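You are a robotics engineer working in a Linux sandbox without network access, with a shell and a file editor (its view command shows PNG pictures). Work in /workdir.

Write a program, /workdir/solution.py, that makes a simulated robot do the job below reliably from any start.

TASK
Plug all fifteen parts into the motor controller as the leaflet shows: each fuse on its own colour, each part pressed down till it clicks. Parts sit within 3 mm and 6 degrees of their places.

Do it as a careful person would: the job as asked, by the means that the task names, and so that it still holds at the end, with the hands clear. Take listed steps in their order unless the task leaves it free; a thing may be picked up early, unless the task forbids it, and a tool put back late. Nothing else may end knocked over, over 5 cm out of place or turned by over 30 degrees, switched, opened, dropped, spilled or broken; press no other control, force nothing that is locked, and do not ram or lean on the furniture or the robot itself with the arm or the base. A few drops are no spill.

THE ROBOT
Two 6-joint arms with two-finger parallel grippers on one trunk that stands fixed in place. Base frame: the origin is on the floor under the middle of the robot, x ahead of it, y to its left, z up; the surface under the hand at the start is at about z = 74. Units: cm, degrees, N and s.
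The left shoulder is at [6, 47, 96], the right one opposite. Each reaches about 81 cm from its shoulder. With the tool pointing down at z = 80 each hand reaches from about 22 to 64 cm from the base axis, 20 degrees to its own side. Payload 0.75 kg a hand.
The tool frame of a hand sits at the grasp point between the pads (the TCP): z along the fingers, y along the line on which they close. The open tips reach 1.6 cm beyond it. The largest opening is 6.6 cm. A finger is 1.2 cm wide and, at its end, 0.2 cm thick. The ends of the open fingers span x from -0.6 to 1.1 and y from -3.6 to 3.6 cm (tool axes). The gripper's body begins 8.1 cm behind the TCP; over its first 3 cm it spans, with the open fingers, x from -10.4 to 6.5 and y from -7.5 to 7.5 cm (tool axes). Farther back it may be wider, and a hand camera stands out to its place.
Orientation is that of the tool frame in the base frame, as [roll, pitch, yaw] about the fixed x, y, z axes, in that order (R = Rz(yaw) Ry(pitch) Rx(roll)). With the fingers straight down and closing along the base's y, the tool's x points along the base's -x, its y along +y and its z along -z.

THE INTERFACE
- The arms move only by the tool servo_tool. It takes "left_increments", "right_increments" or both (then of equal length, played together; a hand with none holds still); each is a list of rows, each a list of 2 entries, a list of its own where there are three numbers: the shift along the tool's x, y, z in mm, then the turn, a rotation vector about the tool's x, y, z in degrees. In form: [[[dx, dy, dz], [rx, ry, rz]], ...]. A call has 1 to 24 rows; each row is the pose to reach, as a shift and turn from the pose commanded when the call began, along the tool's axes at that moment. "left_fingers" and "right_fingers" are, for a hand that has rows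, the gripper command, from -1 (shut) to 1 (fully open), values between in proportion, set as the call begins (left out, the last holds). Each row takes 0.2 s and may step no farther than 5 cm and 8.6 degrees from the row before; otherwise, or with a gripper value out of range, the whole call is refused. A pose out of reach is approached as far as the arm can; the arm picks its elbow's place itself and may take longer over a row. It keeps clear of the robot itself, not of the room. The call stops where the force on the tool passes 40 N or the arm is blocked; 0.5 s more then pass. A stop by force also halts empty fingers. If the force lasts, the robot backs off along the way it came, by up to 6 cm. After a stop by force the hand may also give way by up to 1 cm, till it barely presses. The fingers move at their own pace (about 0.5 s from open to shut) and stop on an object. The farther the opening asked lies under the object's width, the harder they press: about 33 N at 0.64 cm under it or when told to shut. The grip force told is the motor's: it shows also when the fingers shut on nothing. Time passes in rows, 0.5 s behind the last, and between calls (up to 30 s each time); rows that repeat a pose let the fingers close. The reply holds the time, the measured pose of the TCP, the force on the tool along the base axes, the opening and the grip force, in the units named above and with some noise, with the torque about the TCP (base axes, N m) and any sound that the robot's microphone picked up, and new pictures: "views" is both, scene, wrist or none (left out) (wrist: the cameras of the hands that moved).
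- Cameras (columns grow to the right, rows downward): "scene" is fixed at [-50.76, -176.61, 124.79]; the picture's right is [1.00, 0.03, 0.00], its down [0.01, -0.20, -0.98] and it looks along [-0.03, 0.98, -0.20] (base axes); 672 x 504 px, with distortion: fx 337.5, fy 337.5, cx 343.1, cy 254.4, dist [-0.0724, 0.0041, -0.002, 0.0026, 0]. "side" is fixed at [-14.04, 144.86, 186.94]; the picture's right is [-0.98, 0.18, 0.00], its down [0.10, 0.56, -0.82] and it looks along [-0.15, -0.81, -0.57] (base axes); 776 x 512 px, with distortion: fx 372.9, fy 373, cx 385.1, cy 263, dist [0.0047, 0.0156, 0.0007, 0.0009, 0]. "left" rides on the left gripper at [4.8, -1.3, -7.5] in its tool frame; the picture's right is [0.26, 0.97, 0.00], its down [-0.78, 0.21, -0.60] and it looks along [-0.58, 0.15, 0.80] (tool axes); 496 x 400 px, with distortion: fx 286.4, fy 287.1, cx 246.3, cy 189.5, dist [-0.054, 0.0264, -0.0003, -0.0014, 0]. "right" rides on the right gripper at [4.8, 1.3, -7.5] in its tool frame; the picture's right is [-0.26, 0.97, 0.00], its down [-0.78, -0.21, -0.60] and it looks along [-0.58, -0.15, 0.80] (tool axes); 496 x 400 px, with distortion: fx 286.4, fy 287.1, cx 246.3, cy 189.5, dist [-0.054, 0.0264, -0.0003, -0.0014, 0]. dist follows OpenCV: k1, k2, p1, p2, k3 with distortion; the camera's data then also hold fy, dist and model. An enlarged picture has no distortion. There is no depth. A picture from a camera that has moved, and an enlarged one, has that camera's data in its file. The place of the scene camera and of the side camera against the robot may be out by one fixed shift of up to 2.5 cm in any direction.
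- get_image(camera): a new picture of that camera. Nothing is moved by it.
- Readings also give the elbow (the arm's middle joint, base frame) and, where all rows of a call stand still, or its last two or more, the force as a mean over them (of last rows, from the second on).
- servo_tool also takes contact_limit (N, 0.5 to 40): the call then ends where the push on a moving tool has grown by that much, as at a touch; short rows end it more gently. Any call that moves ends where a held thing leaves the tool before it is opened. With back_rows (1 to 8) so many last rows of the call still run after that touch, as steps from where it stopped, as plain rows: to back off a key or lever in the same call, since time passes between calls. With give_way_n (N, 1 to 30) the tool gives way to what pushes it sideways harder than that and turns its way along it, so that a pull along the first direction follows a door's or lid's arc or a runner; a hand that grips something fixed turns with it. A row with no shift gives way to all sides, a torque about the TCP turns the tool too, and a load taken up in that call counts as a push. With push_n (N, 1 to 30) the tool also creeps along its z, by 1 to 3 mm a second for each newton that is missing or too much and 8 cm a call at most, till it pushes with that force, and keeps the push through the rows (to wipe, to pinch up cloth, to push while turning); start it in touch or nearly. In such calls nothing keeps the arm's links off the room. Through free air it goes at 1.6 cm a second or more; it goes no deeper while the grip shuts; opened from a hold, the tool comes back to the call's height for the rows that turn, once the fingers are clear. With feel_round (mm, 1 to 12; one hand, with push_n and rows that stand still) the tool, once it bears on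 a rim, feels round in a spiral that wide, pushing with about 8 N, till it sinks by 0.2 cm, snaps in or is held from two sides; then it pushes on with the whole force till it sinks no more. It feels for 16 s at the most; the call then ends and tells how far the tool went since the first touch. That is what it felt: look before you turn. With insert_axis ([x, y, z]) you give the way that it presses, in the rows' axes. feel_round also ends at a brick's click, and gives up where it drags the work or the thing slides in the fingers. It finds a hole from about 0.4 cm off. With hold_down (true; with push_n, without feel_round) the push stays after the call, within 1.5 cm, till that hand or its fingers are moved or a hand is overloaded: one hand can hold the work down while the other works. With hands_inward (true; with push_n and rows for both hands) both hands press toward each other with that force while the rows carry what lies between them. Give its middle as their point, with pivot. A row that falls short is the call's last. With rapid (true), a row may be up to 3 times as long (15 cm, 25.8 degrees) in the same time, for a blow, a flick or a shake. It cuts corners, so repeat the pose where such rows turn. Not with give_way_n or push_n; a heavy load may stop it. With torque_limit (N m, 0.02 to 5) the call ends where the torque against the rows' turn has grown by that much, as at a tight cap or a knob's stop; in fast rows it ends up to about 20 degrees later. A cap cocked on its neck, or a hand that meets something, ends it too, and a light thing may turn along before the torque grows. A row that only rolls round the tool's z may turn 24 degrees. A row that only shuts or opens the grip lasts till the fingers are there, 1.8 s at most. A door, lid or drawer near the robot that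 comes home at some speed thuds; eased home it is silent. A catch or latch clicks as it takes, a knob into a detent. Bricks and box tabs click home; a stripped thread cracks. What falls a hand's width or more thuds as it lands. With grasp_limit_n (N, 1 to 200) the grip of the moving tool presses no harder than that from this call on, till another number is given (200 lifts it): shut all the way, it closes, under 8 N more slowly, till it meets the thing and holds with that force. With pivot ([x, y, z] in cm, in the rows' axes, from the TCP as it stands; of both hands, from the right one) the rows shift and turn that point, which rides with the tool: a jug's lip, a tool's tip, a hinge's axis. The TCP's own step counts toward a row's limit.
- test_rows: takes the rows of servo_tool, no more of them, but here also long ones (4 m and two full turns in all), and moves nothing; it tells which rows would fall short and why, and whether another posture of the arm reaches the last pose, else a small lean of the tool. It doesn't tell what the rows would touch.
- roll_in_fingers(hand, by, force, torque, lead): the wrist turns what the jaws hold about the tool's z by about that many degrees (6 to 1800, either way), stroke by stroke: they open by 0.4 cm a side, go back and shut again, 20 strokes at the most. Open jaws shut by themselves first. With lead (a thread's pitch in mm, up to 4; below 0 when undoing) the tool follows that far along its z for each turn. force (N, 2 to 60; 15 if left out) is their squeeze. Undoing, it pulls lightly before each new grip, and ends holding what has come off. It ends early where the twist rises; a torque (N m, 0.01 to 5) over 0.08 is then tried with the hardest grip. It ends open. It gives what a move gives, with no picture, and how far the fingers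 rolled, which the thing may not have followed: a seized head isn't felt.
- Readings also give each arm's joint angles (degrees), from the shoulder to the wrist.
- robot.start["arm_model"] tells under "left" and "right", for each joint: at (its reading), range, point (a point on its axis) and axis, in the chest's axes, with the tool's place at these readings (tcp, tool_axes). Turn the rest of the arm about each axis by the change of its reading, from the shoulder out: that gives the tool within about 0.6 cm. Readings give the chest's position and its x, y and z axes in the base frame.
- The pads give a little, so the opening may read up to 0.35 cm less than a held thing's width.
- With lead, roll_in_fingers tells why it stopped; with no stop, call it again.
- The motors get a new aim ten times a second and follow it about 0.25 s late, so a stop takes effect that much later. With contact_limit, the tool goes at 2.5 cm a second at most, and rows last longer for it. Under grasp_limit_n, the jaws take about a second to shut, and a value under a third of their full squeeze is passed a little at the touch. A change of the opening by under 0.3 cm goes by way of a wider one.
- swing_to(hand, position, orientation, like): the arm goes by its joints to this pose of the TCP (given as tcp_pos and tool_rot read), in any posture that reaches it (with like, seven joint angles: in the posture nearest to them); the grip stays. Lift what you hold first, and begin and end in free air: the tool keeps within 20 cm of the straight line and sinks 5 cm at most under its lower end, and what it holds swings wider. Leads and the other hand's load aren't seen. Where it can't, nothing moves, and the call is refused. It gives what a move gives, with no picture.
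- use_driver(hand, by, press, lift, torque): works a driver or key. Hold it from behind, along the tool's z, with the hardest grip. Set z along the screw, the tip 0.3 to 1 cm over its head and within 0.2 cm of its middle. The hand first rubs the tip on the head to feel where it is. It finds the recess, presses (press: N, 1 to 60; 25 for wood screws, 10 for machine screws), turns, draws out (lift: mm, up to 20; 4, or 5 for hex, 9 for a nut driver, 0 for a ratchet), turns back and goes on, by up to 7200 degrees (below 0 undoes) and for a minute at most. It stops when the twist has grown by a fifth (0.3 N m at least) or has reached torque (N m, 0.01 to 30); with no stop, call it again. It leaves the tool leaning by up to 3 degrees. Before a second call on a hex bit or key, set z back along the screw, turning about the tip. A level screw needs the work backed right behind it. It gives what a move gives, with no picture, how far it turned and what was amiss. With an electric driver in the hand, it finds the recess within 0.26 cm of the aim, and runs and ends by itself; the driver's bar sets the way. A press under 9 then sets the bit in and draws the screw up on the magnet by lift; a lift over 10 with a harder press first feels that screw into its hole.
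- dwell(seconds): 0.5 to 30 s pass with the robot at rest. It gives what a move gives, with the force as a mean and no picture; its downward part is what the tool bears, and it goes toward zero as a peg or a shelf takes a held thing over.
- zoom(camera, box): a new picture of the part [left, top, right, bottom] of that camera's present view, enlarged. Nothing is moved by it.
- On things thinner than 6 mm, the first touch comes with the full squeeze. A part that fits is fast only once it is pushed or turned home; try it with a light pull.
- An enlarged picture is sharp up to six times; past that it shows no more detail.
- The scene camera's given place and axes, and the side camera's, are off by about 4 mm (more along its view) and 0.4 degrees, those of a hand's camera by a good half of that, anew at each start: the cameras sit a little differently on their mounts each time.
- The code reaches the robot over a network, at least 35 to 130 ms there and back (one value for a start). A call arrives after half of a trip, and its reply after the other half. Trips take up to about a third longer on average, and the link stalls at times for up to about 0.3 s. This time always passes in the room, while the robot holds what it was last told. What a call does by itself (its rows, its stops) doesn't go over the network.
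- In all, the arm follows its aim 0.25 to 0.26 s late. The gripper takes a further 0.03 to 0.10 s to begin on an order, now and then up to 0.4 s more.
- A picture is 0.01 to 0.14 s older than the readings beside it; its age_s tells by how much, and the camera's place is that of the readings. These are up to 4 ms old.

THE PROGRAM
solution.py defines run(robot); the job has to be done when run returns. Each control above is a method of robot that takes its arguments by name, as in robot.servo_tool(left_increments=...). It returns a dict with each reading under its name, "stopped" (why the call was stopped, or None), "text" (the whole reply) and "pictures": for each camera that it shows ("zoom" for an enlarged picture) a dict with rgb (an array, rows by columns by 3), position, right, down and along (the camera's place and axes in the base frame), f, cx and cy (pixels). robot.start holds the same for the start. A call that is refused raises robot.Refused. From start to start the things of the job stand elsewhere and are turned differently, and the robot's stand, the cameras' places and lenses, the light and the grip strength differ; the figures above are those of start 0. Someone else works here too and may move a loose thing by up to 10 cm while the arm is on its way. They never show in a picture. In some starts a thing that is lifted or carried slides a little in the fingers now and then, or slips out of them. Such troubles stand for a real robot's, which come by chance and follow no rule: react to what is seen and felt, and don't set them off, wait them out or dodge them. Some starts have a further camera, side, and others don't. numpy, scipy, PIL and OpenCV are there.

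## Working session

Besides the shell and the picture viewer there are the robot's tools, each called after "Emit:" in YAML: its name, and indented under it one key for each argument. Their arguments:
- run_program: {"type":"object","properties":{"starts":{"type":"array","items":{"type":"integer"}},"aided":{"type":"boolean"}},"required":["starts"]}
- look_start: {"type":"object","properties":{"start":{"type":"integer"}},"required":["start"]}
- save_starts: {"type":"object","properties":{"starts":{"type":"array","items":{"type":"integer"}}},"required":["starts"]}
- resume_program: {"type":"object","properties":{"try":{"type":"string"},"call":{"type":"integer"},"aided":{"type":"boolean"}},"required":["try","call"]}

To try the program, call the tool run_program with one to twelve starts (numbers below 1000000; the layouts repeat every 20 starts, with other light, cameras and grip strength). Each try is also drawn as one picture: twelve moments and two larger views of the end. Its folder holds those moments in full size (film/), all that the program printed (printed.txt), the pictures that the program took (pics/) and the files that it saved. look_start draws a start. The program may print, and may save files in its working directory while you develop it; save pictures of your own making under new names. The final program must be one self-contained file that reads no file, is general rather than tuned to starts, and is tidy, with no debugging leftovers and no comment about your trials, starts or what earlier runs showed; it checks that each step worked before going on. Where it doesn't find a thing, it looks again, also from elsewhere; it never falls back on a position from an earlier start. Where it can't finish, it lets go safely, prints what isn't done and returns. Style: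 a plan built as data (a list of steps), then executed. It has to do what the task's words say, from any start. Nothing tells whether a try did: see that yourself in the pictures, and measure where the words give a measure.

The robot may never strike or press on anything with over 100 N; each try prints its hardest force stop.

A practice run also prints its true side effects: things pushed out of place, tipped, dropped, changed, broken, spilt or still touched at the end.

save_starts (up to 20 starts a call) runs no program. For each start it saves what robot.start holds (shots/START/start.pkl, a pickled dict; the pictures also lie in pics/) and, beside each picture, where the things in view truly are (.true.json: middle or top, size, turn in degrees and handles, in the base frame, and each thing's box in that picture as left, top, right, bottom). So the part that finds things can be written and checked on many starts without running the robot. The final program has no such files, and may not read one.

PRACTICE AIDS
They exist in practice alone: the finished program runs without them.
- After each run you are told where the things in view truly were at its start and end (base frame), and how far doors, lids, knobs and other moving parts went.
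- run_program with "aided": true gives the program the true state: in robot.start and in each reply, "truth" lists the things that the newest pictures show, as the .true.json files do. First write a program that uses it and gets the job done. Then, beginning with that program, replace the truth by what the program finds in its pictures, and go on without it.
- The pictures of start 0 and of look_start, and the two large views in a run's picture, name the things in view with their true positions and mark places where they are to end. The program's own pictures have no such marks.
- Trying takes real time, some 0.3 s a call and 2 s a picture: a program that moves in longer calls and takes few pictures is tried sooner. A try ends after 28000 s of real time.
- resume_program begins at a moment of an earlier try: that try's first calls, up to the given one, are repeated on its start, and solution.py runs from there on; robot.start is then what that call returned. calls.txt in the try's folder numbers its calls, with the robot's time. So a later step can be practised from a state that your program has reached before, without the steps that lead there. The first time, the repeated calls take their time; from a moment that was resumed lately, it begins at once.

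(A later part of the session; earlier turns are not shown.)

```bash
    return min(moves, key=lambda move: move.cost)
''')
    e.cut("def best_grasp",None,'''def best_move(bench, part, start, options, goal, plugging):
    """Of the grasps at a start, the best that also works at a goal."""
    moves = [Move(cost + grasp.cost(goal), copy(grasp), goal, plugging) for cost, grasp in options]
    for move in sorted(moves, key=lambda move: move.cost):
        if move.cost < np.inf and move.grasp.works(bench, part, start, goal, plugging):
            return move
    return Move()


def plugging_move(bench, part, start, options, socket):
    """A part goes in the way round that it was packed, unless that is no longer known."""
    twins = (0, 180) if part.strayed and 180 in part.kind.twins else (0,)
    return cheapest(best_move(bench, part, start, options, socket.seat @ turn("z", twin), True) for twin in twins)


def parking_move(bench, part, options, socket):
    """The best way to put a part down for a new grasp; failing that, to get it nearer to upright."""
    kind, spot, moves = part.kind, bench.free_spot(part), []
    for attitude in kind.rests:
        for yaw in range(0, 360, 30):
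            place = bench.resting(kind, spot, turn("z", yaw) @ attitude)
            move = best_move(bench, part, part.pose, options, place, False)
            if move.grasp:
                onward = plugging_move(bench, part, place, grasps_at(bench.hands, kind, place), socket)
                move.cost += DETOUR + min(onward.cost, DEAD_END * (2 - attitude[2, 2]))
            moves.append(move)
        if cheapest(moves).cost < DEAD_END:
            break
    return cheapest(moves)


def next_move(bench, part, options, socket, may_plug=True):
    """How to take a part, and where to: its socket, or a spot from which it can get there better."""
    move = plugging_move(bench, part, part.pose, options, socket) if may_plug else Move()
    if move.cost > DETOUR:
        move = cheapest([move, parking_move(bench, part, options, socket)])
    if not move.grasp:
        raise Trouble(f"there is no way to move the {part.kind.name}")
    return move
''')
    e.rep("STEEPEST = 57\n","STEEPEST = 57\nDETOUR, DEAD_END = 8, 100\n")
EOF
cat > src/g_work.py <<'EOF'


# ---------------------------------------------------------------------------
# Skills
# ---------------------------------------------------------------------------

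TRAVEL_Z = 5.0
LIGHT_TOUCH = 2.5
IN_FINGERS = spread((0.3, 0.1, 0.3), (6, 10, 5))
SLIPS = [(0, 0), (0, 10), (0, -10), (7, 0), (-7, 0), (0, 22), (0, -22), (8, 12), (-8, 12), (8, -12), (-8, -12),
         (0, 38), (0, -38)]


class Worker:
    """Both hands at the bench."""

    def __init__(self, robot):
        self.link = Link(robot)
        self.hands = [Hand(self.link, side) for side in ("left", "right")]
        self.bench = Bench(self.hands)
        self.tries_with_grasp = 0

    def other(self, hand):
        return self.hands[hand is self.hands[0]]

    def holder(self):
        return next((hand for hand in self.hands if hand.part), None)

    # Moving about

    def lifted(self, hand, tool):
        """A pose raised until the hand and what it holds pass over everything."""
        points = hand_points(FULL_OPENING)[0]
        if hand.part:
            points = np.vstack([points, apply(hand.in_hand, hand.part.kind.shape.points)])
        return shift(z=max(0, TRAVEL_Z - apply(tool, points)[:, 2].min())) @ tool

    def travel(self, hand, goal, opening=None):
        """Go up, across and down to a pose."""
        start = hand.tool()
        legs = [(self.lifted(hand, start), 10), (self.lifted(hand, goal), 18), (goal, 7)]
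        legs = [leg for leg, (before, _) in zip(legs, [(start, 0)] + legs) if length(difference(leg[0], before)) > 0.01]
        hand.move(*(leg[0] for leg in legs), speed=[leg[1] for leg in legs], opening=opening)

    def stand_aside(self, hand):
        goal = self.bench.tray @ shift(-12, hand.sign * 26, 10) @ pointing(-hand.sign * 45, 20)
        if length(difference(goal, hand.tool())) > 2:
            self.travel(hand, goal)

    # Looking

    def register(self, hand, view):
        if not self.bench.register(hand, view):
            hand.calibration.loosen(0.5)
            if not self.bench.register(hand, view, 130):
                raise Trouble(f"the {self.side} camera does not see the kit where it was")
        return view

    def look(self, hand, at=None, zoom=1.0):
        return self.register(hand, hand.picture(at, zoom))

    def survey(self, at, zoom):
        """Two views of a place from different sides, by the hand on whose side it lies."""
        hand, views = self.hands[int(at[1] < 0)], []
        self.bench.go_by_nearest(at)
        self.stand_aside(self.other(hand))
        x, y, _ = hand.outward(at)
        for distance, aside, highest in ((31, 25, 55), (27, -15, 42)):
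            goals = [hand.viewpoint(at, distance, np.arctan2(y, x) / DEG + hand.sign * aside, elevation)
                     for elevation in range(highest, 20, -4)]
            self.travel(hand, min(goals, key=lambda goal: max(hand.strain(goal), 2)), FULL_OPENING)
            if zoom > 2:
                self.look(hand)
            views.append(self.look(hand, at, zoom * distance / 31))
        return views

    def free_hands(self):
        for hand in self.hands:
            hand.move(shift(38, hand.sign * 30, 100) @ DOWN, opening=FULL_OPENING)
            hand.synchronise()

    def find_kit(self, side):
        """Find the main board with one hand's camera, and learn from it how that arm truly moves."""
        hand = self.hands[side == "right"]
        hand.calibration = Calibration(hand.chain, np.eye(4))
        for x, y, z in ((43, 4, 100), (40, 0, 100), (46, 10, 100), (34, -4, 100), (36, 14, 106)):
            hand.move(shift(x, hand.sign * y, z) @ pointing(-hand.sign * 15, 12))
            view = hand.picture()
            find_mount(hand, view)
            if first_calibration(hand, view):
                break
        else:
            raise Trouble("the main board is not to be seen")
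        self.bench.register(hand, view, 12)
        for y, distance, azimuth, elevation in ((6, 27, 0, 50), (3, 21, 50, 32), (8, 19, 0, 30)):
            hand.move(hand.viewpoint([0, hand.sign * y, 0], distance, -hand.sign * azimuth, elevation))
            if not self.bench.register(hand, hand.picture(), 24):
                self.look(hand)
        self.stand_aside(hand)

    def find_parts(self):
        """Look over both pads, and then wherever else it takes."""
        for x, y, *_ in PADS[::-1]:
            views = self.survey(apply(self.bench.tray, [x - 1, y, 0]), 2.0)
            for kind in self.bench.missing():
                sighting = self.bench.find(kind, views)
                if sighting.merit > 0.25:
                    self.bench.parts.append(Part(kind, sighting.pose))
        for kind in self.bench.missing():
            self.search(kind)

    def search(self, kind):
        """Look for a part, first where it was last, then all over the kit and round it."""
        places = [apply(self.bench.tray, [x, y, 0]) for x in (2, -12) for y in (-24, 24, -8, 8)]
        last = self.bench.last_places.get(kind)
        if last is not None:
            places = [last] + sorted(places, key=lambda place: length(place - last))
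        for place in places:
            sighting = self.bench.find(kind, self.survey(place, 2.0), anyhow=True)
            if sighting.merit > 0:
                sighting = self.bench.find(kind, self.survey(apply(sighting.pose, kind.middle), 5.5), anyhow=True)
                if sighting.merit > 0.25:
                    self.bench.parts.append(Part(kind, sighting.pose, strayed=True))
                    return
        raise Trouble(f"a {kind.name} is nowhere to be seen")

    def inspect(self, hand):
        """Find with both cameras how the part sits in the hand. Gives how far its foot was from where it was thought."""
        kind, watcher = hand.part.kind, self.other(hand)
        if not hand.holds():
            raise Trouble(f"the {kind.name} has left the fingers")
        before = hand.held()
        at = apply(before, [0, 0, 0.3])
        views = [hand.picture(at, 1.6), watcher.picture(at, 4.5)]
        for each, view in zip((hand, watcher), views):
            each.calibration.loosen(0.03)
            self.register(each, view)
        axes = hand.tool()[:3, :3]
        pivot = pose(axes, apply(hand.held(), kind.middle))
        best = self.bench.sight(kind, hand.held(), views, IN_FINGERS, axes=axes, reaches=(12, 6, 3))
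        for roll, lean in SLIPS:
            if best.edges > 0.57:
                break
            guess = pivot @ turn("x", roll) @ turn("y", lean) @ inverse(pivot) @ hand.held()
            sighting = self.bench.sight(kind, guess, views, IN_FINGERS, axes=axes, reaches=(50, 12, 6, 3))
            if sighting.merit > best.merit + 0.02:
                best = sighting
        if best.edges < 0.4:
            raise Trouble(f"the {kind.name} sits wrongly in the fingers")
        hand.in_hand = inverse(hand.tool()) @ best.pose
        return length(difference(best.pose, before)[:3])

    # Handling

    def pick(self, grasp, part):
        hand, kind = grasp.hand, part.kind
        ground = self.bench.surface(part.middle())
        freedom = IN_FOAM if part.pose[2, 3] < ground - 0.4 else ON_SURFACE
        self.bench.go_by_nearest(part.middle())
        self.stand_aside(self.other(hand))
        self.travel(hand, shift(z=2.5) @ part.pose @ grasp.tool, grasp.width + FINGER_ROOM)
        for zoom, height in ((1.0, 0.8), (1.2, 0)):
            view = self.look(hand, part.middle(), zoom)
            sighting = self.bench.sight(kind, part.pose, [view], freedom, part, reaches=(30, 10, 4))
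            if sighting.merit < 0.15:
                self.bench.forget(part)
                raise Trouble(f"the {kind.name} is not where it was")
            part.pose = sighting.pose
            goal = part.pose @ grasp.tool
            lands = apply(goal, [[x, 0, TIP_Z] for x in TIP_X])[:, 2].min() < ground + 0.1
            hand.move(shift(z=height - 0.15 * lands) @ goal, speed=4)
        for _ in range(2):
            if np.all(np.abs(difference(goal, hand.tool())[:3]) < [0.2, 0.2, 0.25]):
                break
            hand.move(goal, speed=3)
        hand.press(1.5, 3, opening=0, grasp_limit_n=200)
        if abs(hand.reading("opening") - grasp.width) > 0.35:
            self.bench.forget(part)
            raise Trouble(f"the fingers did not take the {kind.name}")
        in_hand = inverse(hand.tool()) @ part.pose
        across = apply(in_hand, kind.shape.points)[:, 1]
        hand.part, hand.in_hand, part.pose = part, shift(y=-(across.min() + across.max()) / 2) @ in_hand, None
        self.tries_with_grasp = 0
        self.pull_up(hand, 1.1)

    def pull_up(self, hand, height):
        """Draw the part straight up. Pins that bind get a harder pull."""
        goal = shift(z=height) @ hand.tool()
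        for force in (3, 8, 13, 7, 17, 21):
            hand.move(goal, speed=2, force=force * UP)
            if hand.tool()[2, 3] > goal[2, 3] - 0.2:
                break
        else:
            raise Trouble(f"the {hand.part.kind.name} is stuck")
        for each in self.hands:
            each.calibration.loosen(0.05)

    def bring(self, hand, place):
        """Take the part to above a place, where the other hand's camera sees it too."""
        watcher = self.other(hand)
        self.bench.go_by(BOARD)
        self.stand_aside(watcher)
        self.travel(hand, shift(z=1.4) @ place @ inverse(hand.in_hand))
        self.travel(watcher, watcher.viewpoint(apply(place, UP / 2), 25, -watcher.sign * 68, 28), FULL_OPENING)
        self.look(watcher, place[:3, 3], 2.0)
        self.inspect(hand)

    def hover(self, hand, place):
        """Hold the part just above a place and a little short of it, till the pictures agree with the readings."""
        for _ in range(4):
            hand.carry(shift(*(0.55 * UP - 0.15 * hand.outward(place[:3, 3]))) @ place, speed=3)
            if self.inspect(hand) < 0.2:
                break

    def let_go(self, hand):
        """Take the load off the part, ease the grip, open and rise."""
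        part = hand.part
        hand.press(-2)
        hand.press(-2, 1, grasp_limit_n=1)
        part.pose, hand.part, hand.in_hand = hand.held(), None, None
        hand.press(-2, opening=hand.reading("opening") + FINGER_ROOM)
        hand.move(shift(z=2.5) @ hand.tool(), speed=5)

    def release(self, hand):
        """Let go of the part and see how it stands."""
        part = hand.part
        self.let_go(hand)
        for each in self.hands:
            each.calibration.loosen(0.05)
        views = [self.look(hand, part.middle(), 1.6), self.look(self.other(hand), part.middle(), 4.5)]
        sighting = max((self.bench.sight(part.kind, part.pose, views, spread(0.3, 4), part, reaches=(reach, 10, 4))
                        for reach in (14, 40)), key=lambda each: each.merit)
        if sighting.merit > 0.1:
            part.pose = sighting.pose
        elif not part.socket:
            self.bench.forget(part)
            raise Trouble(f"the {part.kind.name} did not stay as it was put")

    def set_down(self, hand, place):
        self.bring(hand, place)
        self.hover(hand, place)
        hand.carry(shift(z=-0.15) @ place, speed=1.5)
        self.release(hand)

    def insert(self, hand, socket, seat):
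        part = hand.part
        mouth = shift(z=part.kind.depth) @ seat
        self.tries_with_grasp += 1
        self.bring(hand, mouth)
        for _ in range(5):
            self.hover(hand, mouth)
            clicks = self.link.clicks
            try:
                if self.enter(hand, mouth):
                    self.press_home(hand, seat, clicks)
            finally:
                if self.link.clicks > clicks and length(difference(seat, hand.held())[:3]) < 0.6:
                    part.socket = socket
            if part.socket:
                return self.release(hand)
            hand.press(0, 1)
            self.pull_up(hand, mouth[2, 3] + 0.4 - hand.held()[2, 3])
        raise Trouble(f"the {part.kind.name} does not go into {socket.name}")

    def enter(self, hand, mouth):
        """Land the part lightly on its socket and stroke it across the slot. Tells whether it has dropped in."""
        hand.carry(shift(*(-0.1 * UP - 0.06 * hand.outward(mouth[:3, 3]))) @ mouth, speed=1.5)
        if length(difference(mouth, hand.held())[:2]) > 0.28:
            return False
        stroke, push, rows = np.zeros(3), np.zeros(3), 1
        for _ in range(5):
            hand.slide(stroke, push - LIGHT_TOUCH * UP, rows)
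            self.inspect(hand)
            way = difference(mouth, hand.held())[:3]
            off, sunk = length(way[:2]), way[2]
            if sunk > 0.25 or off > 0.32:
                return off < 0.2
            if sunk > 0.08 and off < 0.1:
                break
            along = unit(way * [1, 1, 0])
            stroke, push, rows = (off + 0.06) * along, 1.5 * along, 3
        return off < 0.12

    def press_home(self, hand, seat, clicks):
        """Press harder and harder while the part stays straight, till it clicks."""
        for force in (8, 13, 18, 22, 26, 30):
            hand.press(force)
            self.inspect(hand)
            if self.link.clicks > clicks:
                hand.press(force + 4)
                self.inspect(hand)
                return
            way = difference(seat, hand.held())
            if length(way[:2]) > 0.2 or length(way[3:]) > 10 * DEG:
                return

    def plug_in(self, name):
        socket = SOCKETS[name]
        for _ in range(5):
            if any(part.socket is socket for part in self.bench.parts):
                return
            hand = self.holder()
            if hand:
                move = next_move(self.bench, hand.part, [(0, Hold(hand))], socket, self.tries_with_grasp < 2)
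            else:
                for kind in self.bench.missing():
                    self.search(kind)
                part = max((part for part in self.bench.parts if part.kind is socket.kind and not part.socket),
                           key=lambda part: (self.bench.surface(part.middle()) != PAD_Z, part.pose[1, 3]))
                move = next_move(self.bench, part, grasps_at(self.hands, part.kind, part.pose), socket)
                self.pick(move.grasp, part)
            if move.plugging:
                self.insert(move.grasp.hand, socket, move.place)
            else:
                self.set_down(move.grasp.hand, move.place)
        raise Trouble(f"{name} is still empty")

    def recover(self):
        """After a trouble: get both hands into free air, and see where the board is."""
        for hand in self.hands:
            if hand.part and not hand.holds():
                hand.part.pose = hand.held()
                self.bench.forget(hand.part)
                hand.part = hand.in_hand = None
            if hand.part and hand.part.socket:
                self.let_go(hand)
            elif hand.part:
                self.pull_up(hand, 1.5)
            else:
                hand.press(-2, opening=hand.reading("opening") + 1)
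            hand.move(self.lifted(hand, hand.tool()), speed=6)
            hand.synchronise()
        if self.bench.landmark:
            hand = self.other(self.holder())
            self.bench.go_by(BOARD)
            self.stand_aside(self.other(hand))
            self.travel(hand, hand.viewpoint(self.bench.tray[:3, 3], 38, -hand.sign * 35, 45), FULL_OPENING)
            self.bench.follow_board(hand.picture())

    def check(self):
        """See that every part is still in its socket."""
        for y in (-6, 6):
            views = self.survey(np.array([0.0, y, 0]), 2.0)
            for part in [part for part in self.bench.parts if part.socket and part.socket.y * y > 0]:
                sighting = self.bench.sight(part.kind, part.pose, views, spread(0.1, 1), part)
                if sighting.merit < 0 or length(difference(sighting.pose, part.socket.seat)[:3]) > 0.3:
                    raise Trouble(f"the {part.kind.name} does not look home in {part.socket.name}")

    def withdraw(self):
        """Put down what is still held, and take both hands clear."""
        hand = self.holder()
        if hand:
            self.stand_aside(self.other(hand))
            attitude = pose((pointing(-hand.sign * 30, 25) @ hand.in_hand)[:3, :3])
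            place = self.bench.resting(hand.part.kind, self.bench.free_spot(hand.part), attitude)
            self.travel(hand, place @ inverse(hand.in_hand))
            self.let_go(hand)
        if self.bench.landmark:
            for hand in self.hands:
                self.stand_aside(hand)
EOF
cat > src/h_plan.py <<'EOF'


# ---------------------------------------------------------------------------
# The plan
# ---------------------------------------------------------------------------

@dataclass
class Step:
    what: str
    skill: object
    arguments: tuple = ()
    tries: int = 2


PLAN = ([Step("raise the hands", Worker.free_hands)]
        + [Step(f"find the board with the {side} hand", Worker.find_kit, (side,)) for side in ("left", "right")]
        + [Step("find the parts", Worker.find_parts)]
        + [Step(f"plug a {socket.kind.name} into {name}", Worker.plug_in, (name,), 10) for name, socket in SOCKETS.items()]
        + [Step("check the board", Worker.check)])
LAST_STEP = Step("take the hands clear", Worker.withdraw, tries=3)


def attempt(worker, step):
    """Carry out a step, recovering from troubles. Tells whether it worked."""
    for _ in range(step.tries):
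        try:
            if worker.troubled:
                worker.recover()
                worker.troubled = False
            step.skill(worker, *step.arguments)
            return True
        except Trouble as trouble:
            print(f"While trying to {step.what}: {trouble}")
            worker.troubled = True
    return False


def run(robot):
    worker, steps = Worker(robot), list(PLAN)
    while steps and attempt(worker, steps[0]):
        steps.pop(0)
    if not attempt(worker, LAST_STEP):
        steps.append(LAST_STEP)
    print("Not done: " + "; ".join(step.what for step in steps) if steps else "All fifteen parts have clicked home.")
EOF
python3 - <<'EOF'
import sys; sys.path.insert(0,'dev')
from ed import Ed
with Ed('g') as e: e.rep("        self.tries_with_grasp = 0\n\n    def other","        self.tries_with_grasp, self.troubled = 0, False\n\n    def other")
with Ed('d') as e: e.rep("    def held(self):",'    def holds(self):\n        return self.reading("opening") > 0.2\n\n    def held(self):')
with Ed('dev/harness.py') as e:
    e.rep("o=h.outward()","o=h.outward(p[:3,3])")
    e.cut("wrap(None,'find_board'","def rel","""wrap(None,'find_board',lambda r,b,*a:print(N(),'board',r is not None and tw(to_twist(r))))
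wrap(None,'next_move',lambda r,b,bench,part,o,s,*a:print(N(),'==',s.name,'t',round(bench.hands[0].link.readings['t']),r.grasp.hand.side[0],r.grasp.yaw,r.grasp.tilt,'held' if part.pose is None else np.round(part.pose[:2,3]),'->','seat' if r.plugging else 'mat',np.round(turn_vector(r.place)/DEG),'c%.0f'%r.cost))
wrap(Bench,'find',lambda r,b,s,k,*a,**kw:print(N(),' find',k.name,kw,'%.2f'%r.merit,r.pose is not None and tw(to_twist(r.pose))))
""")
    e.cut("wrap(Worker,'press_home'","def which","""wrap(Worker,'press_home',lambda r,b,w,h,s,c:print(N(),' home',w.link.clicks>c,rel(h,s),h.reading('wrist_force')[2]))
wrap(Worker,'release',lambda r,p,w,h:print(N(),' released',np.round(tw(difference(p.pose,p.socket.seat if p.socket else LAST['place']))*[10,10,10,1,1,1],1)),lambda w,h:h.part)
""")
    e.rep("with open(OUT[0],'a') as f: builtins.print(*a,file=f,**k)\n","with open(OUT[0],'a') as f: builtins.print(*a,file=f,**k)\n        if OUT[0]=='out.txt' and str(a[0]).startswith(('Not done','All fif')): builtins.print(str(a[0])[:80])\n")
with Ed('dev/lib.py') as e: e.rep("if find_board(h,v)","if first_calibration(h,v)")
with Ed('dev/sum.sh') as e: e.rep("|thud","|thud|While|Not done|All fif")
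with Ed('dev/routes.py') as e:
    e.rep("g,place=next_move(b,p,s); h=g.hand","m=next_move(b,p,grasps_at(b.hands,p.kind,p.pose),s); g,place=m.grasp,m.place; h=g.hand"); e.rep("if place is s.seat","if m.plugging")
with Ed('dev/fake.py') as e:
    e.rep("        if h.part and abs(h.held()","""        if h.part:
            S=min(SOCKETS.values(),key=lambda S:length((S.seat-h.held())[:2,3])); d=(S.seat-h.held())[:3,3]
            if length(d[:2])<.6 and -d[2]<.8: h.in_hand=inverse(h.tool())@shift(*d[:2])@h.held()
        if h.part and abs(h.held()""")
    e.rep("h.part.pose[2,3]+=.2;","h.part.pose[2,3]=max(h.part.pose[2,3],MAT_Z if h.part.pose[0,3]<-9 else h.part.kind.seat_z);")
EOF
export OMP_NUM_THREADS=1; (python3 dev/routes.py > /tmp/c1.txt 2>&1 &); time python3 dev/fake.py; grep -E "==|While|Not done|All fif|board" /tmp/fake.txt | cut -c1-150 | head -40; cut -c1-150 /tmp/c1.txt
```

```text
6 board [55.01 -0.49 76.48  0.04 -0.14  0.02]
15 board [55.1  -0.5  76.38 -0.01 -0.42  0.05]
31 == MOTOR 1 t 38 r 0 30 [  8. -17.] -> mat [0. 0. 0.] c11
54 == MOTOR 1 t 61 l 0 40 [-11.  -0.] -> seat [0. 0. 0.] c2
While trying to plug a terminal plug into MOTOR 1: the terminal plug does not go into MOTOR 1
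154 board [-0.09 -0.01  0.05  0.22  0.41 -0.13]
154 == MOTOR 1 t 132 l 0 0 held -> seat [0. 0. 0.] c1
While trying to plug a terminal plug into MOTOR 1: the terminal plug sits wrongly in the fingers
245 board [-0.08 -0.01  0.04  0.05  0.11 -0.18]
245 == MOTOR 1 t 190 l 0 0 held -> mat [0. 0. 0.] c11
261 == MOTOR 1 t 205 l 0 40 [-11.  -0.] -> seat [0. 0. 0.] c3
While trying to plug a terminal plug into MOTOR 1: the terminal plug does not go into MOTOR 1
361 board [-0.07 -0.03  0.05  0.05 -0.02 -0.27]
361 == MOTOR 1 t 274 l 0 0 held -> seat [0. 0. 0.] c1
While trying to plug a terminal plug into MOTOR 1: the terminal plug does not go into MOTOR 1
451 board [-0.05 -0.01  0.05  0.2   0.13 -0.15]
451 == MOTOR 1 t 332 l 0 0 held -> mat [0. 0. 0.] c11
467 == MOTOR 1 t 347 l 0 40 [-11.  -0.] -> seat [0. 0. 0.] c3
While trying to plug a terminal plug into MOTOR 1: the left hand cannot reach there
504 board [-0.    0.01  0.04  0.1   0.25 -0.16]
504 == MOTOR 1 t 381 l 0 0 held -> mat [  0.   0. -30.] c12
520 == MOTOR 1 t 395 l 0 40 [-11.  -0.] -> seat [0. 0. 0.] c3
While trying to plug a terminal plug into MOTOR 1: the terminal plug does not go into MOTOR 1
620 board [-0.    0.02  0.03  0.13  0.33 -0.1 ]
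620 == MOTOR 1 t 464 l 0 0 held -> seat [0. 0. 0.] c1
While trying to plug a terminal plug into MOTOR 1: the terminal plug does not go into MOTOR 1
710 board [-0.02  0.    0.04  0.13  0.32 -0.07]
710 == MOTOR 1 t 521 l 0 0 held -> mat [0. 0. 0.] c11
726 == MOTOR 1 t 536 l 0 40 [-11.   0.] -> seat [0. 0. 0.] c3
While trying to plug a terminal plug into MOTOR 1: the terminal plug does not go into MOTOR 1
823 board [ 0.01 -0.    0.07  0.19 -0.02 -0.25]
823 == MOTOR 1 t 604 l 0 0 held -> seat [0. 0. 0.] c1
While trying to plug a terminal plug into MOTOR 1: the terminal plug sits wrongly in the fingers
902 board [-0.    0.01  0.07  0.21 -0.07 -0.2 ]
902 == MOTOR 1 t 654 l 0 0 held -> mat [0. 0. 0.] c11
918 == MOTOR 1 t 669 l 0 40 [-11.  -0.] -> seat [0. 0. 0.] c3
While trying to plug a terminal plug into MOTOR 1: the left hand cannot reach there
955 board [ 0.03  0.01  0.05  0.12 -0.03 -0.23]
Not done: plug a terminal plug into MOTOR 1; plug a terminal plug into MOTOR 2; plug a terminal plug into MOTOR 3; plug a relay into RELAY 1; plug a r
MOTOR 1   r 0 30 [  8.  -16.8] -> [-11.   0.] 0 cost 0.3 0.1 [ 32.  56.  58. -24.  42.  47.] [ 59.  54.  64. -34.  51.  78.] 1.3s
MOTOR 1   l 0 40 [-11.   0.] -> [5.6 9.2] 0 cost 0.7 1.8 [ 62.  54.  66. -48.  50.  92.] [ 43.  59.  54. -40.  43.  67.] 1.5s
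MOTOR 2   r 0 25 [  8.  -22.1] -> [-11.   0.] 0 cost 0.0 0.0 [ 27.  53.  64. -16.  42.  37.] [ 58.  55.  60. -26.  54.  71.] 2.0s
MOTOR 2   l 0 50 [-11.   0.] -> [5.6 5. ] 0 cost 2.0 6.8 [ 65.  55.  70. -64.  50. 107.] [ 48.  65.  47. -54.  44.  80.] 4.2s
MOTOR 3   r 30 50 [  8.  -27.4] -> [5.6 0.8] 0 cost 6.1 6.8 [  14.   44.   95.  124.   14. -135.] [ 44.  63.  52. -34.  20.  41.] 2.2s
RELAY 1   l 0 25 [-6.  25.5] -> [-11.   0.] 0 cost 0.3 0.3 [ 32.  32. 106. -33.  25.  61.] [ 58.  56.  56. -26.  56.  70.] 1.2s
RELAY 1   r 0 50 [-11.   0.] -> [ 5.6 -4.4] 0 cost 1.9 5.3 [ 64.  53.  74. -65.  50. 108.] [ 47.  63.  49. -54.  44.  80.] 1.3s
RELAY 2   l 0 30 [-6. 18.] -> [-11.   0.] 0 cost 0.1 0.1 [ 42.  36.  97. -42.  30.  75.] [ 59.  55.  60. -32.  54.  76.] 1.3s
RELAY 2   r 0 35 [-11.   0.] -> [ 5.6 -9.6] 0 cost 0.3 1.1 [ 60.  52.  67. -41.  50.  85.] [ 41.  58.  53. -31.  46.  58.] 1.4s
DRIVER 1  l 0 25 [ 1.  27.4] -> [0.2 9.2] 0 cost 0.0 0.1 [ 26.  39.  92. -23.  28.  44.] [ 43.  55.  57. -22.  51.  55.] 0.1s
DRIVER 2  l 0 35 [ 1.  22.1] -> [0.2 5. ] 0 cost 0.6 1.3 [ 34.  41.  93. -50.  24.  76.] [ 49.  59.  53. -35.  49.  67.] 0.1s
DRIVER 3  l 0 50 [ 1.  16.8] -> [0.2 0.8] 0 cost 1.9 6.6 [ 42.  46.  92. -88.  31. 118.] [ 54.  65.  48. -56.  49.  86.] 1.3s
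10 A      r 0 40 [  1.  -22.1] -> [ 0.4 -3.6] 0 cost 1.3 1.5 [ 33.  40.  97. -70.  22.  95.] [ 50.  59.  55. -42.  47.  74.] 0.1s
15 A      r 0 30 [  1.  -27.4] -> [ 0.4 -7. ] 0 cost 0.7 0.2 [ 26.  37.  98. -36.  22.  56.] [ 45.  55.  58. -28.  49.  61.] 0.1s
20 A      r 0 25 [  1.  -16.8] -> [  0.4 -10.4] 0 cost 0.0 0.0 [ 36.  46.  76. -23.  39.  51.] [ 41.  52.  63. -22.  48.  54.] 0.1s
PROCESSOR r 0 25 [ -6.   -23.75] -> [-11.   0.] 0 cost 0.3 0.0 [ 34.  32. 106. -34.  25.  63.] [ 58.  54.  61. -26.  53.  72.] 3.8s
PROCESSOR l 0 30 [-11.   0.] -> [-5.   8.2] 0 cost 0.1 0.1 [ 60.  56.  61. -33.  52.  78.] [ 49.  48.  74. -34.  43.  71.] 3.9s
DISPLAY   l 0 35 [ 8. 25.] -> [-5.   0.8] 0 cost 0.4 1.7 [ 26.  48.  77. -35.  27.  54.] [ 55.  59.  52. -36.  53.  73.] 0.1s
SPEED     l 300 40 [ 8.  17.5] -> [-5. -5.] 0 cost 0.7 1.1 [ 20.  54.  66.  45.  35. -72.] [ 48.  57.  58.  18.  27. -25.] 0.3s
TORQUE    r 0 25 [ -6.  -16.8] -> [-5.  -9.8] 0 cost 0.0 0.0 [ 41.  38.  93. -30.  33.  64.] [ 46.  45.  76. -26.  44.  62.] 0.4s
real	1m12.668s
user	1m11.590s
sys	0m0.762s
```

```bash
cd /workdir && cat dev/mk.sh && cat dev/sum.sh && wc -l src/*.py && cat src/a_geometry.py src/b_kit.py
```

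```text
#!/bin/bash
cd /workdir; cat src/[a-z]_*.py dev/harness.py "$@" > solution.py; python3 -m py_compile solution.py && rm -rf __pycache__
#!/bin/bash
# short account of runs
for d in /workdir/runs/$1_start${2:-*}; do echo "--- $(basename $d)"; grep -E "==|entered|home|released|Error|Trouble|FAIL|stopped|TROUBLE|thud|While|Not done|All fif" $d/out.txt | grep -v "^    raise\|^<run" | awk '{if($0~/==/)printf "\n"; s=$0; gsub(/ +/," ",s); gsub(/\[ /,"[",s); printf "%s; ",substr(s,1,110)}END{print ""}'; done
  130 src/a_geometry.py
  194 src/b_kit.py
  280 src/c_vision.py
  288 src/d_hand.py
  271 src/e_world.py
  146 src/f_grasps.py
  360 src/g_work.py
   44 src/h_plan.py
 1713 total
from copy import copy, deepcopy
from dataclasses import dataclass

import cv2
import numpy as np
from scipy.spatial.transform import Rotation

# ---------------------------------------------------------------------------
# Poses (4 x 4 matrices, cm)
# ---------------------------------------------------------------------------

DEG = np.pi / 180
UP = np.array([0.0, 0.0, 1.0])


def pose(rotation=None, position=(0, 0, 0)):
    result = np.eye(4)
    if rotation is not None:
        result[:3, :3] = rotation
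    result[:3, 3] = position
    return result


def shift(x=0.0, y=0.0, z=0.0):
    return pose(None, (x, y, z))


def turn_matrix(vector):
    return cv2.Rodrigues(np.asarray(vector, float))[0]


def turn_vector(matrix):
    return Rotation.from_matrix(matrix[:3, :3]).as_rotvec()


def turn(axis, degrees):
    return pose(turn_matrix(np.eye(3)["xyz".index(axis)] * degrees * DEG))


def inverse(frame):
    return pose(frame[:3, :3].T, -frame[:3, :3].T @ frame[:3, 3])


def apply(frame, points):
    return np.asarray(points) @ frame[:3, :3].T + frame[:3, 3]


def from_twist(twist):
    """The pose of a shift (first three numbers) and a rotation vector (last three)."""
    return pose(turn_matrix(twist[3:]), twist[:3])


def to_twist(frame):
    return np.r_[frame[:3, 3], turn_vector(frame)]


def difference(goal, now):
    """Shift and rotation vector that lead from one pose to another, in the outer axes."""
    return np.r_[goal[:3, 3] - now[:3, 3], turn_vector(goal @ inverse(now))]


def moved(frame, twist):
    """A pose shifted, and turned about its own origin, in the outer axes."""
    return pose(turn_matrix(twist[3:]) @ frame[:3, :3], frame[:3, 3] + twist[:3])


def spread(cm, degrees):
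    """The covariance of a twist with these standard deviations."""
    return np.diag(np.r_[np.broadcast_to(cm, 3), np.broadcast_to(degrees, 3) * DEG] ** 2)


def length(vectors):
    return np.linalg.norm(vectors, axis=-1)


def unit(vectors):
    return vectors / length(vectors)[..., None]


def heading(frame):
    return np.arctan2(frame[1, 0] - frame[0, 1], frame[0, 0] + frame[1, 1]) / DEG


# ---------------------------------------------------------------------------
# Shapes: lists of flat, convex, coloured faces
# ---------------------------------------------------------------------------

def rectangle(x, y, size_x, size_y):
    return np.array([[1, 1], [-1, 1], [-1, -1], [1, -1]]) * [size_x / 2, size_y / 2] + [x, y]


def circle(x, y, diameter, corners=16):
    angles = np.arange(corners) * 2 * np.pi / corners
    return np.c_[np.cos(angles), np.sin(angles)] * diameter / 2 + [x, y]


def level(outline, z):
    return np.c_[outline, np.full(len(outline), z)]


def patch(outline, z, colour, layer=1):
    """A mark that lies on a level face."""
    return [(level(outline, z + 0.002 * layer), colour)]


def solid(foot, top, side_colour, top_colour=None):
    sides = [(np.array([foot[i - 1], foot[i], top[i], top[i - 1]]), side_colour) for i in range(len(foot))]
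    return sides + [(top, top_colour or side_colour), (foot[::-1], top_colour or side_colour)]


def prism(outline, low, high, side_colour, top_colour=None):
    return solid(level(outline, low), level(outline, high), side_colour, top_colour)


class Shape:
    """Faces as arrays. A face whose colour is None only hides what lies behind it."""

    def __init__(self, faces):
        corners = [corners for corners, _ in faces]
        sizes = [len(c) for c in corners]
        self.colours = np.array([colour or (np.nan,) * 3 for _, colour in faces], float)
        self.points = np.vstack(corners)
        self.low, self.high = self.points.min(0), self.points.max(0)
        self.first = np.r_[0, np.cumsum(sizes)]
        self.face_of = np.repeat(np.arange(len(faces)), sizes)
        self.next = np.concatenate([np.roll(np.arange(n), -1) + at for n, at in zip(sizes, self.first)])
        a, b, c = (self.points[self.first[:-1] + i] for i in range(3))
        self.normals = unit(np.cross(b - a, c - b))




# ---------------------------------------------------------------------------
# What the kit and the fingers look like. Colours are (side, top).
# The board's frame: origin in the middle of its face, x toward the motor sockets, z up.
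# A part's frame: origin at its foot, axes as the board's once it is plugged in.
# ---------------------------------------------------------------------------

BOARD_GREEN = (54, 94, 56)
MAT_BLUE = (130, 146, 150)
WOOD = (190, 148, 95)
PAD_PINK = (118, 72, 71), (217, 141, 132)
BLACK = (17, 16, 14), (43, 39, 34)
SLOT = (10, 9, 8)
SOCKET_RED = (70, 12, 8), (184, 42, 33)
SOCKET_GREEN = (36, 77, 30), (100, 176, 84)
PLUG_GREEN = (45, 82, 33), (76, 133, 62)
ORANGE = (135, 64, 15), (212, 128, 48)
PURPLE = (48, 22, 50), (66, 36, 68)
NAVY = (18, 28, 55), (39, 62, 110)
DARK_RED = (88, 26, 20), (115, 30, 22)
METAL = (92, 76, 76), (128, 120, 104)
WHITE = (125, 113, 92), (190, 185, 158)
FUSE_COLOURS = {"red": ((92, 17, 11), (155, 50, 40)), "blue": ((26, 50, 82), (50, 88, 130)),
                "yellow": ((134, 98, 10), (192, 154, 35))}
GOLD = (85, 70, 20), (190, 145, 55)
BLADE = (48, 60, 44),
PRINT = (140, 155, 130)
FINGER = (30, 26, 21)

BOARD_SIZE = 16.4, 24.4
PADS = [(1.02, y, 21.0, 14.9) for y in (22.04, -22.04)]
MAT = 1.0, 0, 30.0, 60.0
TABLE_Z, MAT_Z, PAD_Z, SOCKET_Z = -2.42, -1.42, -0.42, 0.86
PIN_LENGTH, PIN_PITCH = 0.8, 0.254


def block(x, y, size_x, size_y, low, high, colours):
    return prism(rectangle(x, y, size_x, size_y), low, high, *colours)


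def slotted(x, y, size_x, size_y, colours=BLACK, slot=SLOT, wall=0.21):
    return (block(x, y, size_x, size_y, 0, SOCKET_Z, colours)
            + patch(rectangle(x, y, size_x - 2 * wall, size_y - 2 * wall), SOCKET_Z, slot))


def printed_frame(size_x, size_y, line=0.08):
    return [face for side in (1, -1) for outline in (rectangle(side * size_x / 2, 0, line, size_y + line),
                                                     rectangle(0, side * size_y / 2, size_x - line, line))
            for face in patch(outline, 0, PRINT)]


def header(x, count, colours=BLACK):
    """A row of pins under a module."""
    faces = block(x, 0, 0.25, count * PIN_PITCH, PIN_LENGTH, 1.04, colours)
    for y in (np.arange(count) - (count - 1) / 2) * PIN_PITCH:
        faces += block(x, y, 0.07, 0.07, 0, PIN_LENGTH, GOLD)[:4]
    return faces


def heat_sink():
    faces, outline = block(0, 0, 1.06, 1.2, 1.2, 1.45, METAL), rectangle(0, 1.845, 1.06, 0.79)[::-1]
    for y in np.arange(-2, 3) * 0.27:
        faces += solid(np.insert(outline, 1, y - 0.06, 1), np.insert(outline, 1, y + 0.06, 1), (130, 114, 102), (78, 72, 63))
    return faces


@dataclass(eq=False)
class Kind:
    """A kind of part.

    body: the block (size x, size y, low, high) that the fingers hold; floor: how low on the part
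    the fingertips may be as it goes home; holds: the directions, in degrees from its y, across
    which it can be held; twins: the turns that leave it looking the same; depth: how far it goes
    into its socket; rests: the attitudes in which it can be put down.
    """
    name: str
    colours: tuple
    faces: list
    socket: list
    body: tuple
    floor: float
    holds: tuple = (0, 90)
    twins: tuple = (0,)
    depth: float = PIN_LENGTH
    seat_z: float = SOCKET_Z - PIN_LENGTH
    in_foam: float = 0.75
    rests: tuple = (np.eye(4), turn("y", 90), turn("y", -90))

    def __post_init__(self):
        self.shape = Shape(self.faces)
        self.middle = np.array([0, 0, (self.body[2] + self.shape.high[2]) / 2])
        self.radius = length(self.shape.points - self.middle).max()


def fuse(colour):
    colours = FUSE_COLOURS[colour]
    socket = patch(rectangle(0, 0, 2.24, 1.82), 0, colours[1]) + block(0, 0, 1.82, 0.53, 0, SOCKET_Z, BLACK)
    faces = (block(0, 0, 1.8, 0.44, 0.8, 1.8, colours) + block(0, 0, 1.9, 0.52, 1.8, 2.0, colours)
             + patch(rectangle(0, 0, 0.7, 0.36), 2.0, None))
    for x in (-0.46, 0.46):
        faces += block(x, 0, 0.52, 0.07, 0, PIN_LENGTH, BLADE)
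        socket += patch(rectangle(x, 0, 0.54, 0.18), SOCKET_Z, SLOT)
    return Kind(colour + " fuse", colours, faces, socket,
                body=(1.85, 0.5, 0.8, 2.0), floor=1.05, twins=(0, 180), rests=(turn("x", 90),))


PLUG = Kind("terminal plug", PLUG_GREEN,
            block(0, 0, 1.19, 2.07, 0.8, 2.4, PLUG_GREEN) + block(0, 0, 0.58, 1.55, 0, 0.8, PLUG_GREEN)
            + [face for y in (-0.75, -0.25, 0.25, 0.75) for face in patch(circle(0, y, 0.38, 6), 2.43, WHITE[1])],
            slotted(0, 0, 1.08, 2.08, SOCKET_GREEN, (26, 66, 21), 0.23) + printed_frame(2.38, 2.48),
            body=(1.2, 2.1, 0.8, 2.4), floor=1.1, holds=(0, 90, 30, -30), twins=(0, 180))
RELAY = Kind("relay", ORANGE,
             block(0, 0, 2.0, 2.68, 0.8, 1.22, BLACK) + block(0, 0, 2.0, 2.63, 1.22, 4.16, ORANGE)
             + block(0, 0.65, 1.4, 0.1, 0, 0.8, BLADE) + block(0, -0.65, 1.4, 0.1, 0, 0.8, BLADE),
             slotted(0, 0.65, 1.89, 0.61) + slotted(0, -0.65, 1.89, 0.61) + printed_frame(2.47, 3.07),
             body=(2.0, 2.68, 1.2, 3.6), floor=2.0, twins=(0, 180))
DRIVER = Kind("driver", PURPLE,
              header(0.635, 8, SOCKET_RED) + header(-0.635, 6) + block(0, 0, 1.53, 2.08, 1.04, 1.2, PURPLE)
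              + patch(rectangle(0.66, 0, 0.2, 2.06), 1.2, DARK_RED[0]) + heat_sink(),
              slotted(0.635, 0, 0.62, 2.33, SOCKET_RED, SOCKET_RED[0]) + slotted(-0.635, 0, 0.62, 1.82)
              + printed_frame(2.39, 2.47),
              body=(1.53, 2.08, 1.04, 1.2), floor=0.72)
PROCESSOR = Kind("processor", NAVY,
                 header(0.89, 16) + header(-0.89, 12) + block(0, 0, 2.18, 4.74, 1.04, 1.22, NAVY)
                 + block(0, -0.7, 1.57, 2.56, 1.22, 1.78, METAL) + block(0, 2.09, 0.81, 0.8, 1.22, 1.49, METAL)
                 + patch(rectangle(0, 1.13, 0.53, 0.53), 1.27, BLACK[1]),
                 slotted(0.89, 0, 0.62, 4.35) + slotted(-0.89, 0, 0.62, 3.34) + printed_frame(2.55, 5.29),
                 body=(2.18, 4.8, 1.04, 1.22), floor=0.55)
DISPLAY = Kind("display", DARK_RED,
               header(1.02, 10) + header(-1.02, 6) + block(0, 0, 2.56, 4.59, 1.04, 1.22, DARK_RED)
               + block(0.33, 0, 1.92, 4.2, 1.22, 1.97, WHITE) + patch(rectangle(0.33, 0, 1.68, 3.98), 1.97, BLACK[1]),
               slotted(1.02, 0, 0.62, 2.83) + slotted(-1.02, 0, 0.62, 1.82) + printed_frame(2.96, 4.97),
               body=(2.56, 4.59, 1.04, 1.22), floor=0.55)
KNOB = Kind("knob", BLACK,
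            prism(circle(0, 0, 1.96), 0, 1.62, *BLACK) + patch(circle(0, 0, 1.52), 1.62, WHITE[1]),
            block(0, 0, 1.4, 1.4, 0, SOCKET_Z, (BOARD_GREEN, WHITE[1])) + prism(circle(0, 0, 0.6, 12), SOCKET_Z, 1.9, *WHITE),
            body=(0, 0, 0, 1.6), floor=0.3, holds=tuple(range(0, 180, 15)), twins=tuple(range(0, 360, 15)),
            depth=1.0, seat_z=0.92, in_foam=0)
FUSES = {colour: fuse(colour) for colour in FUSE_COLOURS}


@dataclass(eq=False)
class Socket:
    name: str
    kind: Kind
    x: float
    y: float

    def __post_init__(self):
        self.faces = [(corners + [self.x, self.y, 0], colour) for corners, colour in self.kind.socket]
        self.shape = Shape([face for face in self.faces if face[0][:, 2].max() > 0.1])
        self.seat = shift(self.x, self.y, self.kind.seat_z)


# The board as the leaflet draws it: each socket's name, what goes there, and its place.
SOCKETS = {entry[0]: Socket(*entry) for entry in [
    ("MOTOR 1", PLUG, 5.6, 9.2), ("MOTOR 2", PLUG, 5.6, 5.0), ("MOTOR 3", PLUG, 5.6, 0.8),
    ("RELAY 1", RELAY, 5.6, -4.4), ("RELAY 2", RELAY, 5.6, -9.6),
    ("DRIVER 1", DRIVER, 0.2, 9.2), ("DRIVER 2", DRIVER, 0.2, 5.0), ("DRIVER 3", DRIVER, 0.2, 0.8),
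    ("10 A", FUSES["red"], 0.4, -3.6), ("15 A", FUSES["blue"], 0.4, -7.0), ("20 A", FUSES["yellow"], 0.4, -10.4),
    ("PROCESSOR", PROCESSOR, -5.0, 8.2), ("DISPLAY", DISPLAY, -5.0, 0.8),
    ("SPEED", KNOB, -5.0, -5.0), ("TORQUE", KNOB, -5.0, -9.8),
]}

BOARD = Shape(block(0, 0, *BOARD_SIZE, -0.16, 0, ((40, 70, 42), BOARD_GREEN))
              + block(0, 0, 17.0, 25.0, MAT_Z, -0.6, (None,))
              + [face for corner in rectangle(0, 0, 15.2, 23.2) for face in patch(circle(*corner, 0.54, 8), 0.08, WHITE[1])]
              + [face for socket in SOCKETS.values() for face in socket.faces])
TRAY = Shape(block(*MAT, TABLE_Z, MAT_Z, (WOOD, MAT_BLUE)) + patch(rectangle(-2, 0, 44, 62), TABLE_Z, WOOD)
             + [face for pad in PADS for face in block(*pad, MAT_Z, PAD_Z, PAD_PINK)]
             + patch(rectangle(1, 14, 21, 1.2), MAT_Z, None) + patch(rectangle(1, -14, 21, 1.2), MAT_Z, None))
LEVELS = [(MAT, MAT_Z), ((0, 0, *BOARD_SIZE), 0)] + [(pad, PAD_Z) for pad in PADS]
BACKDROP = Shape(patch(rectangle(0, 0, 400, 400)[::-1], 60, (150, 150, 150)))


def fingertips(opening):
    """The wedge-shaped ends of both fingers, in the tool frame."""
    faces = []
    for side in (1, -1):
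        root, tip = (level(rectangle(x, side * (opening / 2 + y), size_x, size_y), z)
                     for x, y, size_x, size_y, z in ((-0.02, 1.57, 4.32, 2.05, -4.4), (0.39, 0.04, 1.0, 0.12, 1.6)))
        faces += solid(root, tip, FINGER)
    return Shape(faces)


def knuckles(opening):
    """The rest of the fingers, as far as the hand's camera sees it."""
    outline = np.array([(-1.6, -4.3), (1.7, -3.5), (2.5, -4.0), (2.9, -4.8), (2.6, -5.7), (1.2, -7.2), (-1.7, -9)])
    faces = []
    for side in (1, -1):
        low, high = sorted(side * (opening / 2 + y) for y in (0.4, 2.6))
        faces += solid(np.insert(outline, 1, low, 1), np.insert(outline, 1, high, 1), None)
    return Shape(faces)
```

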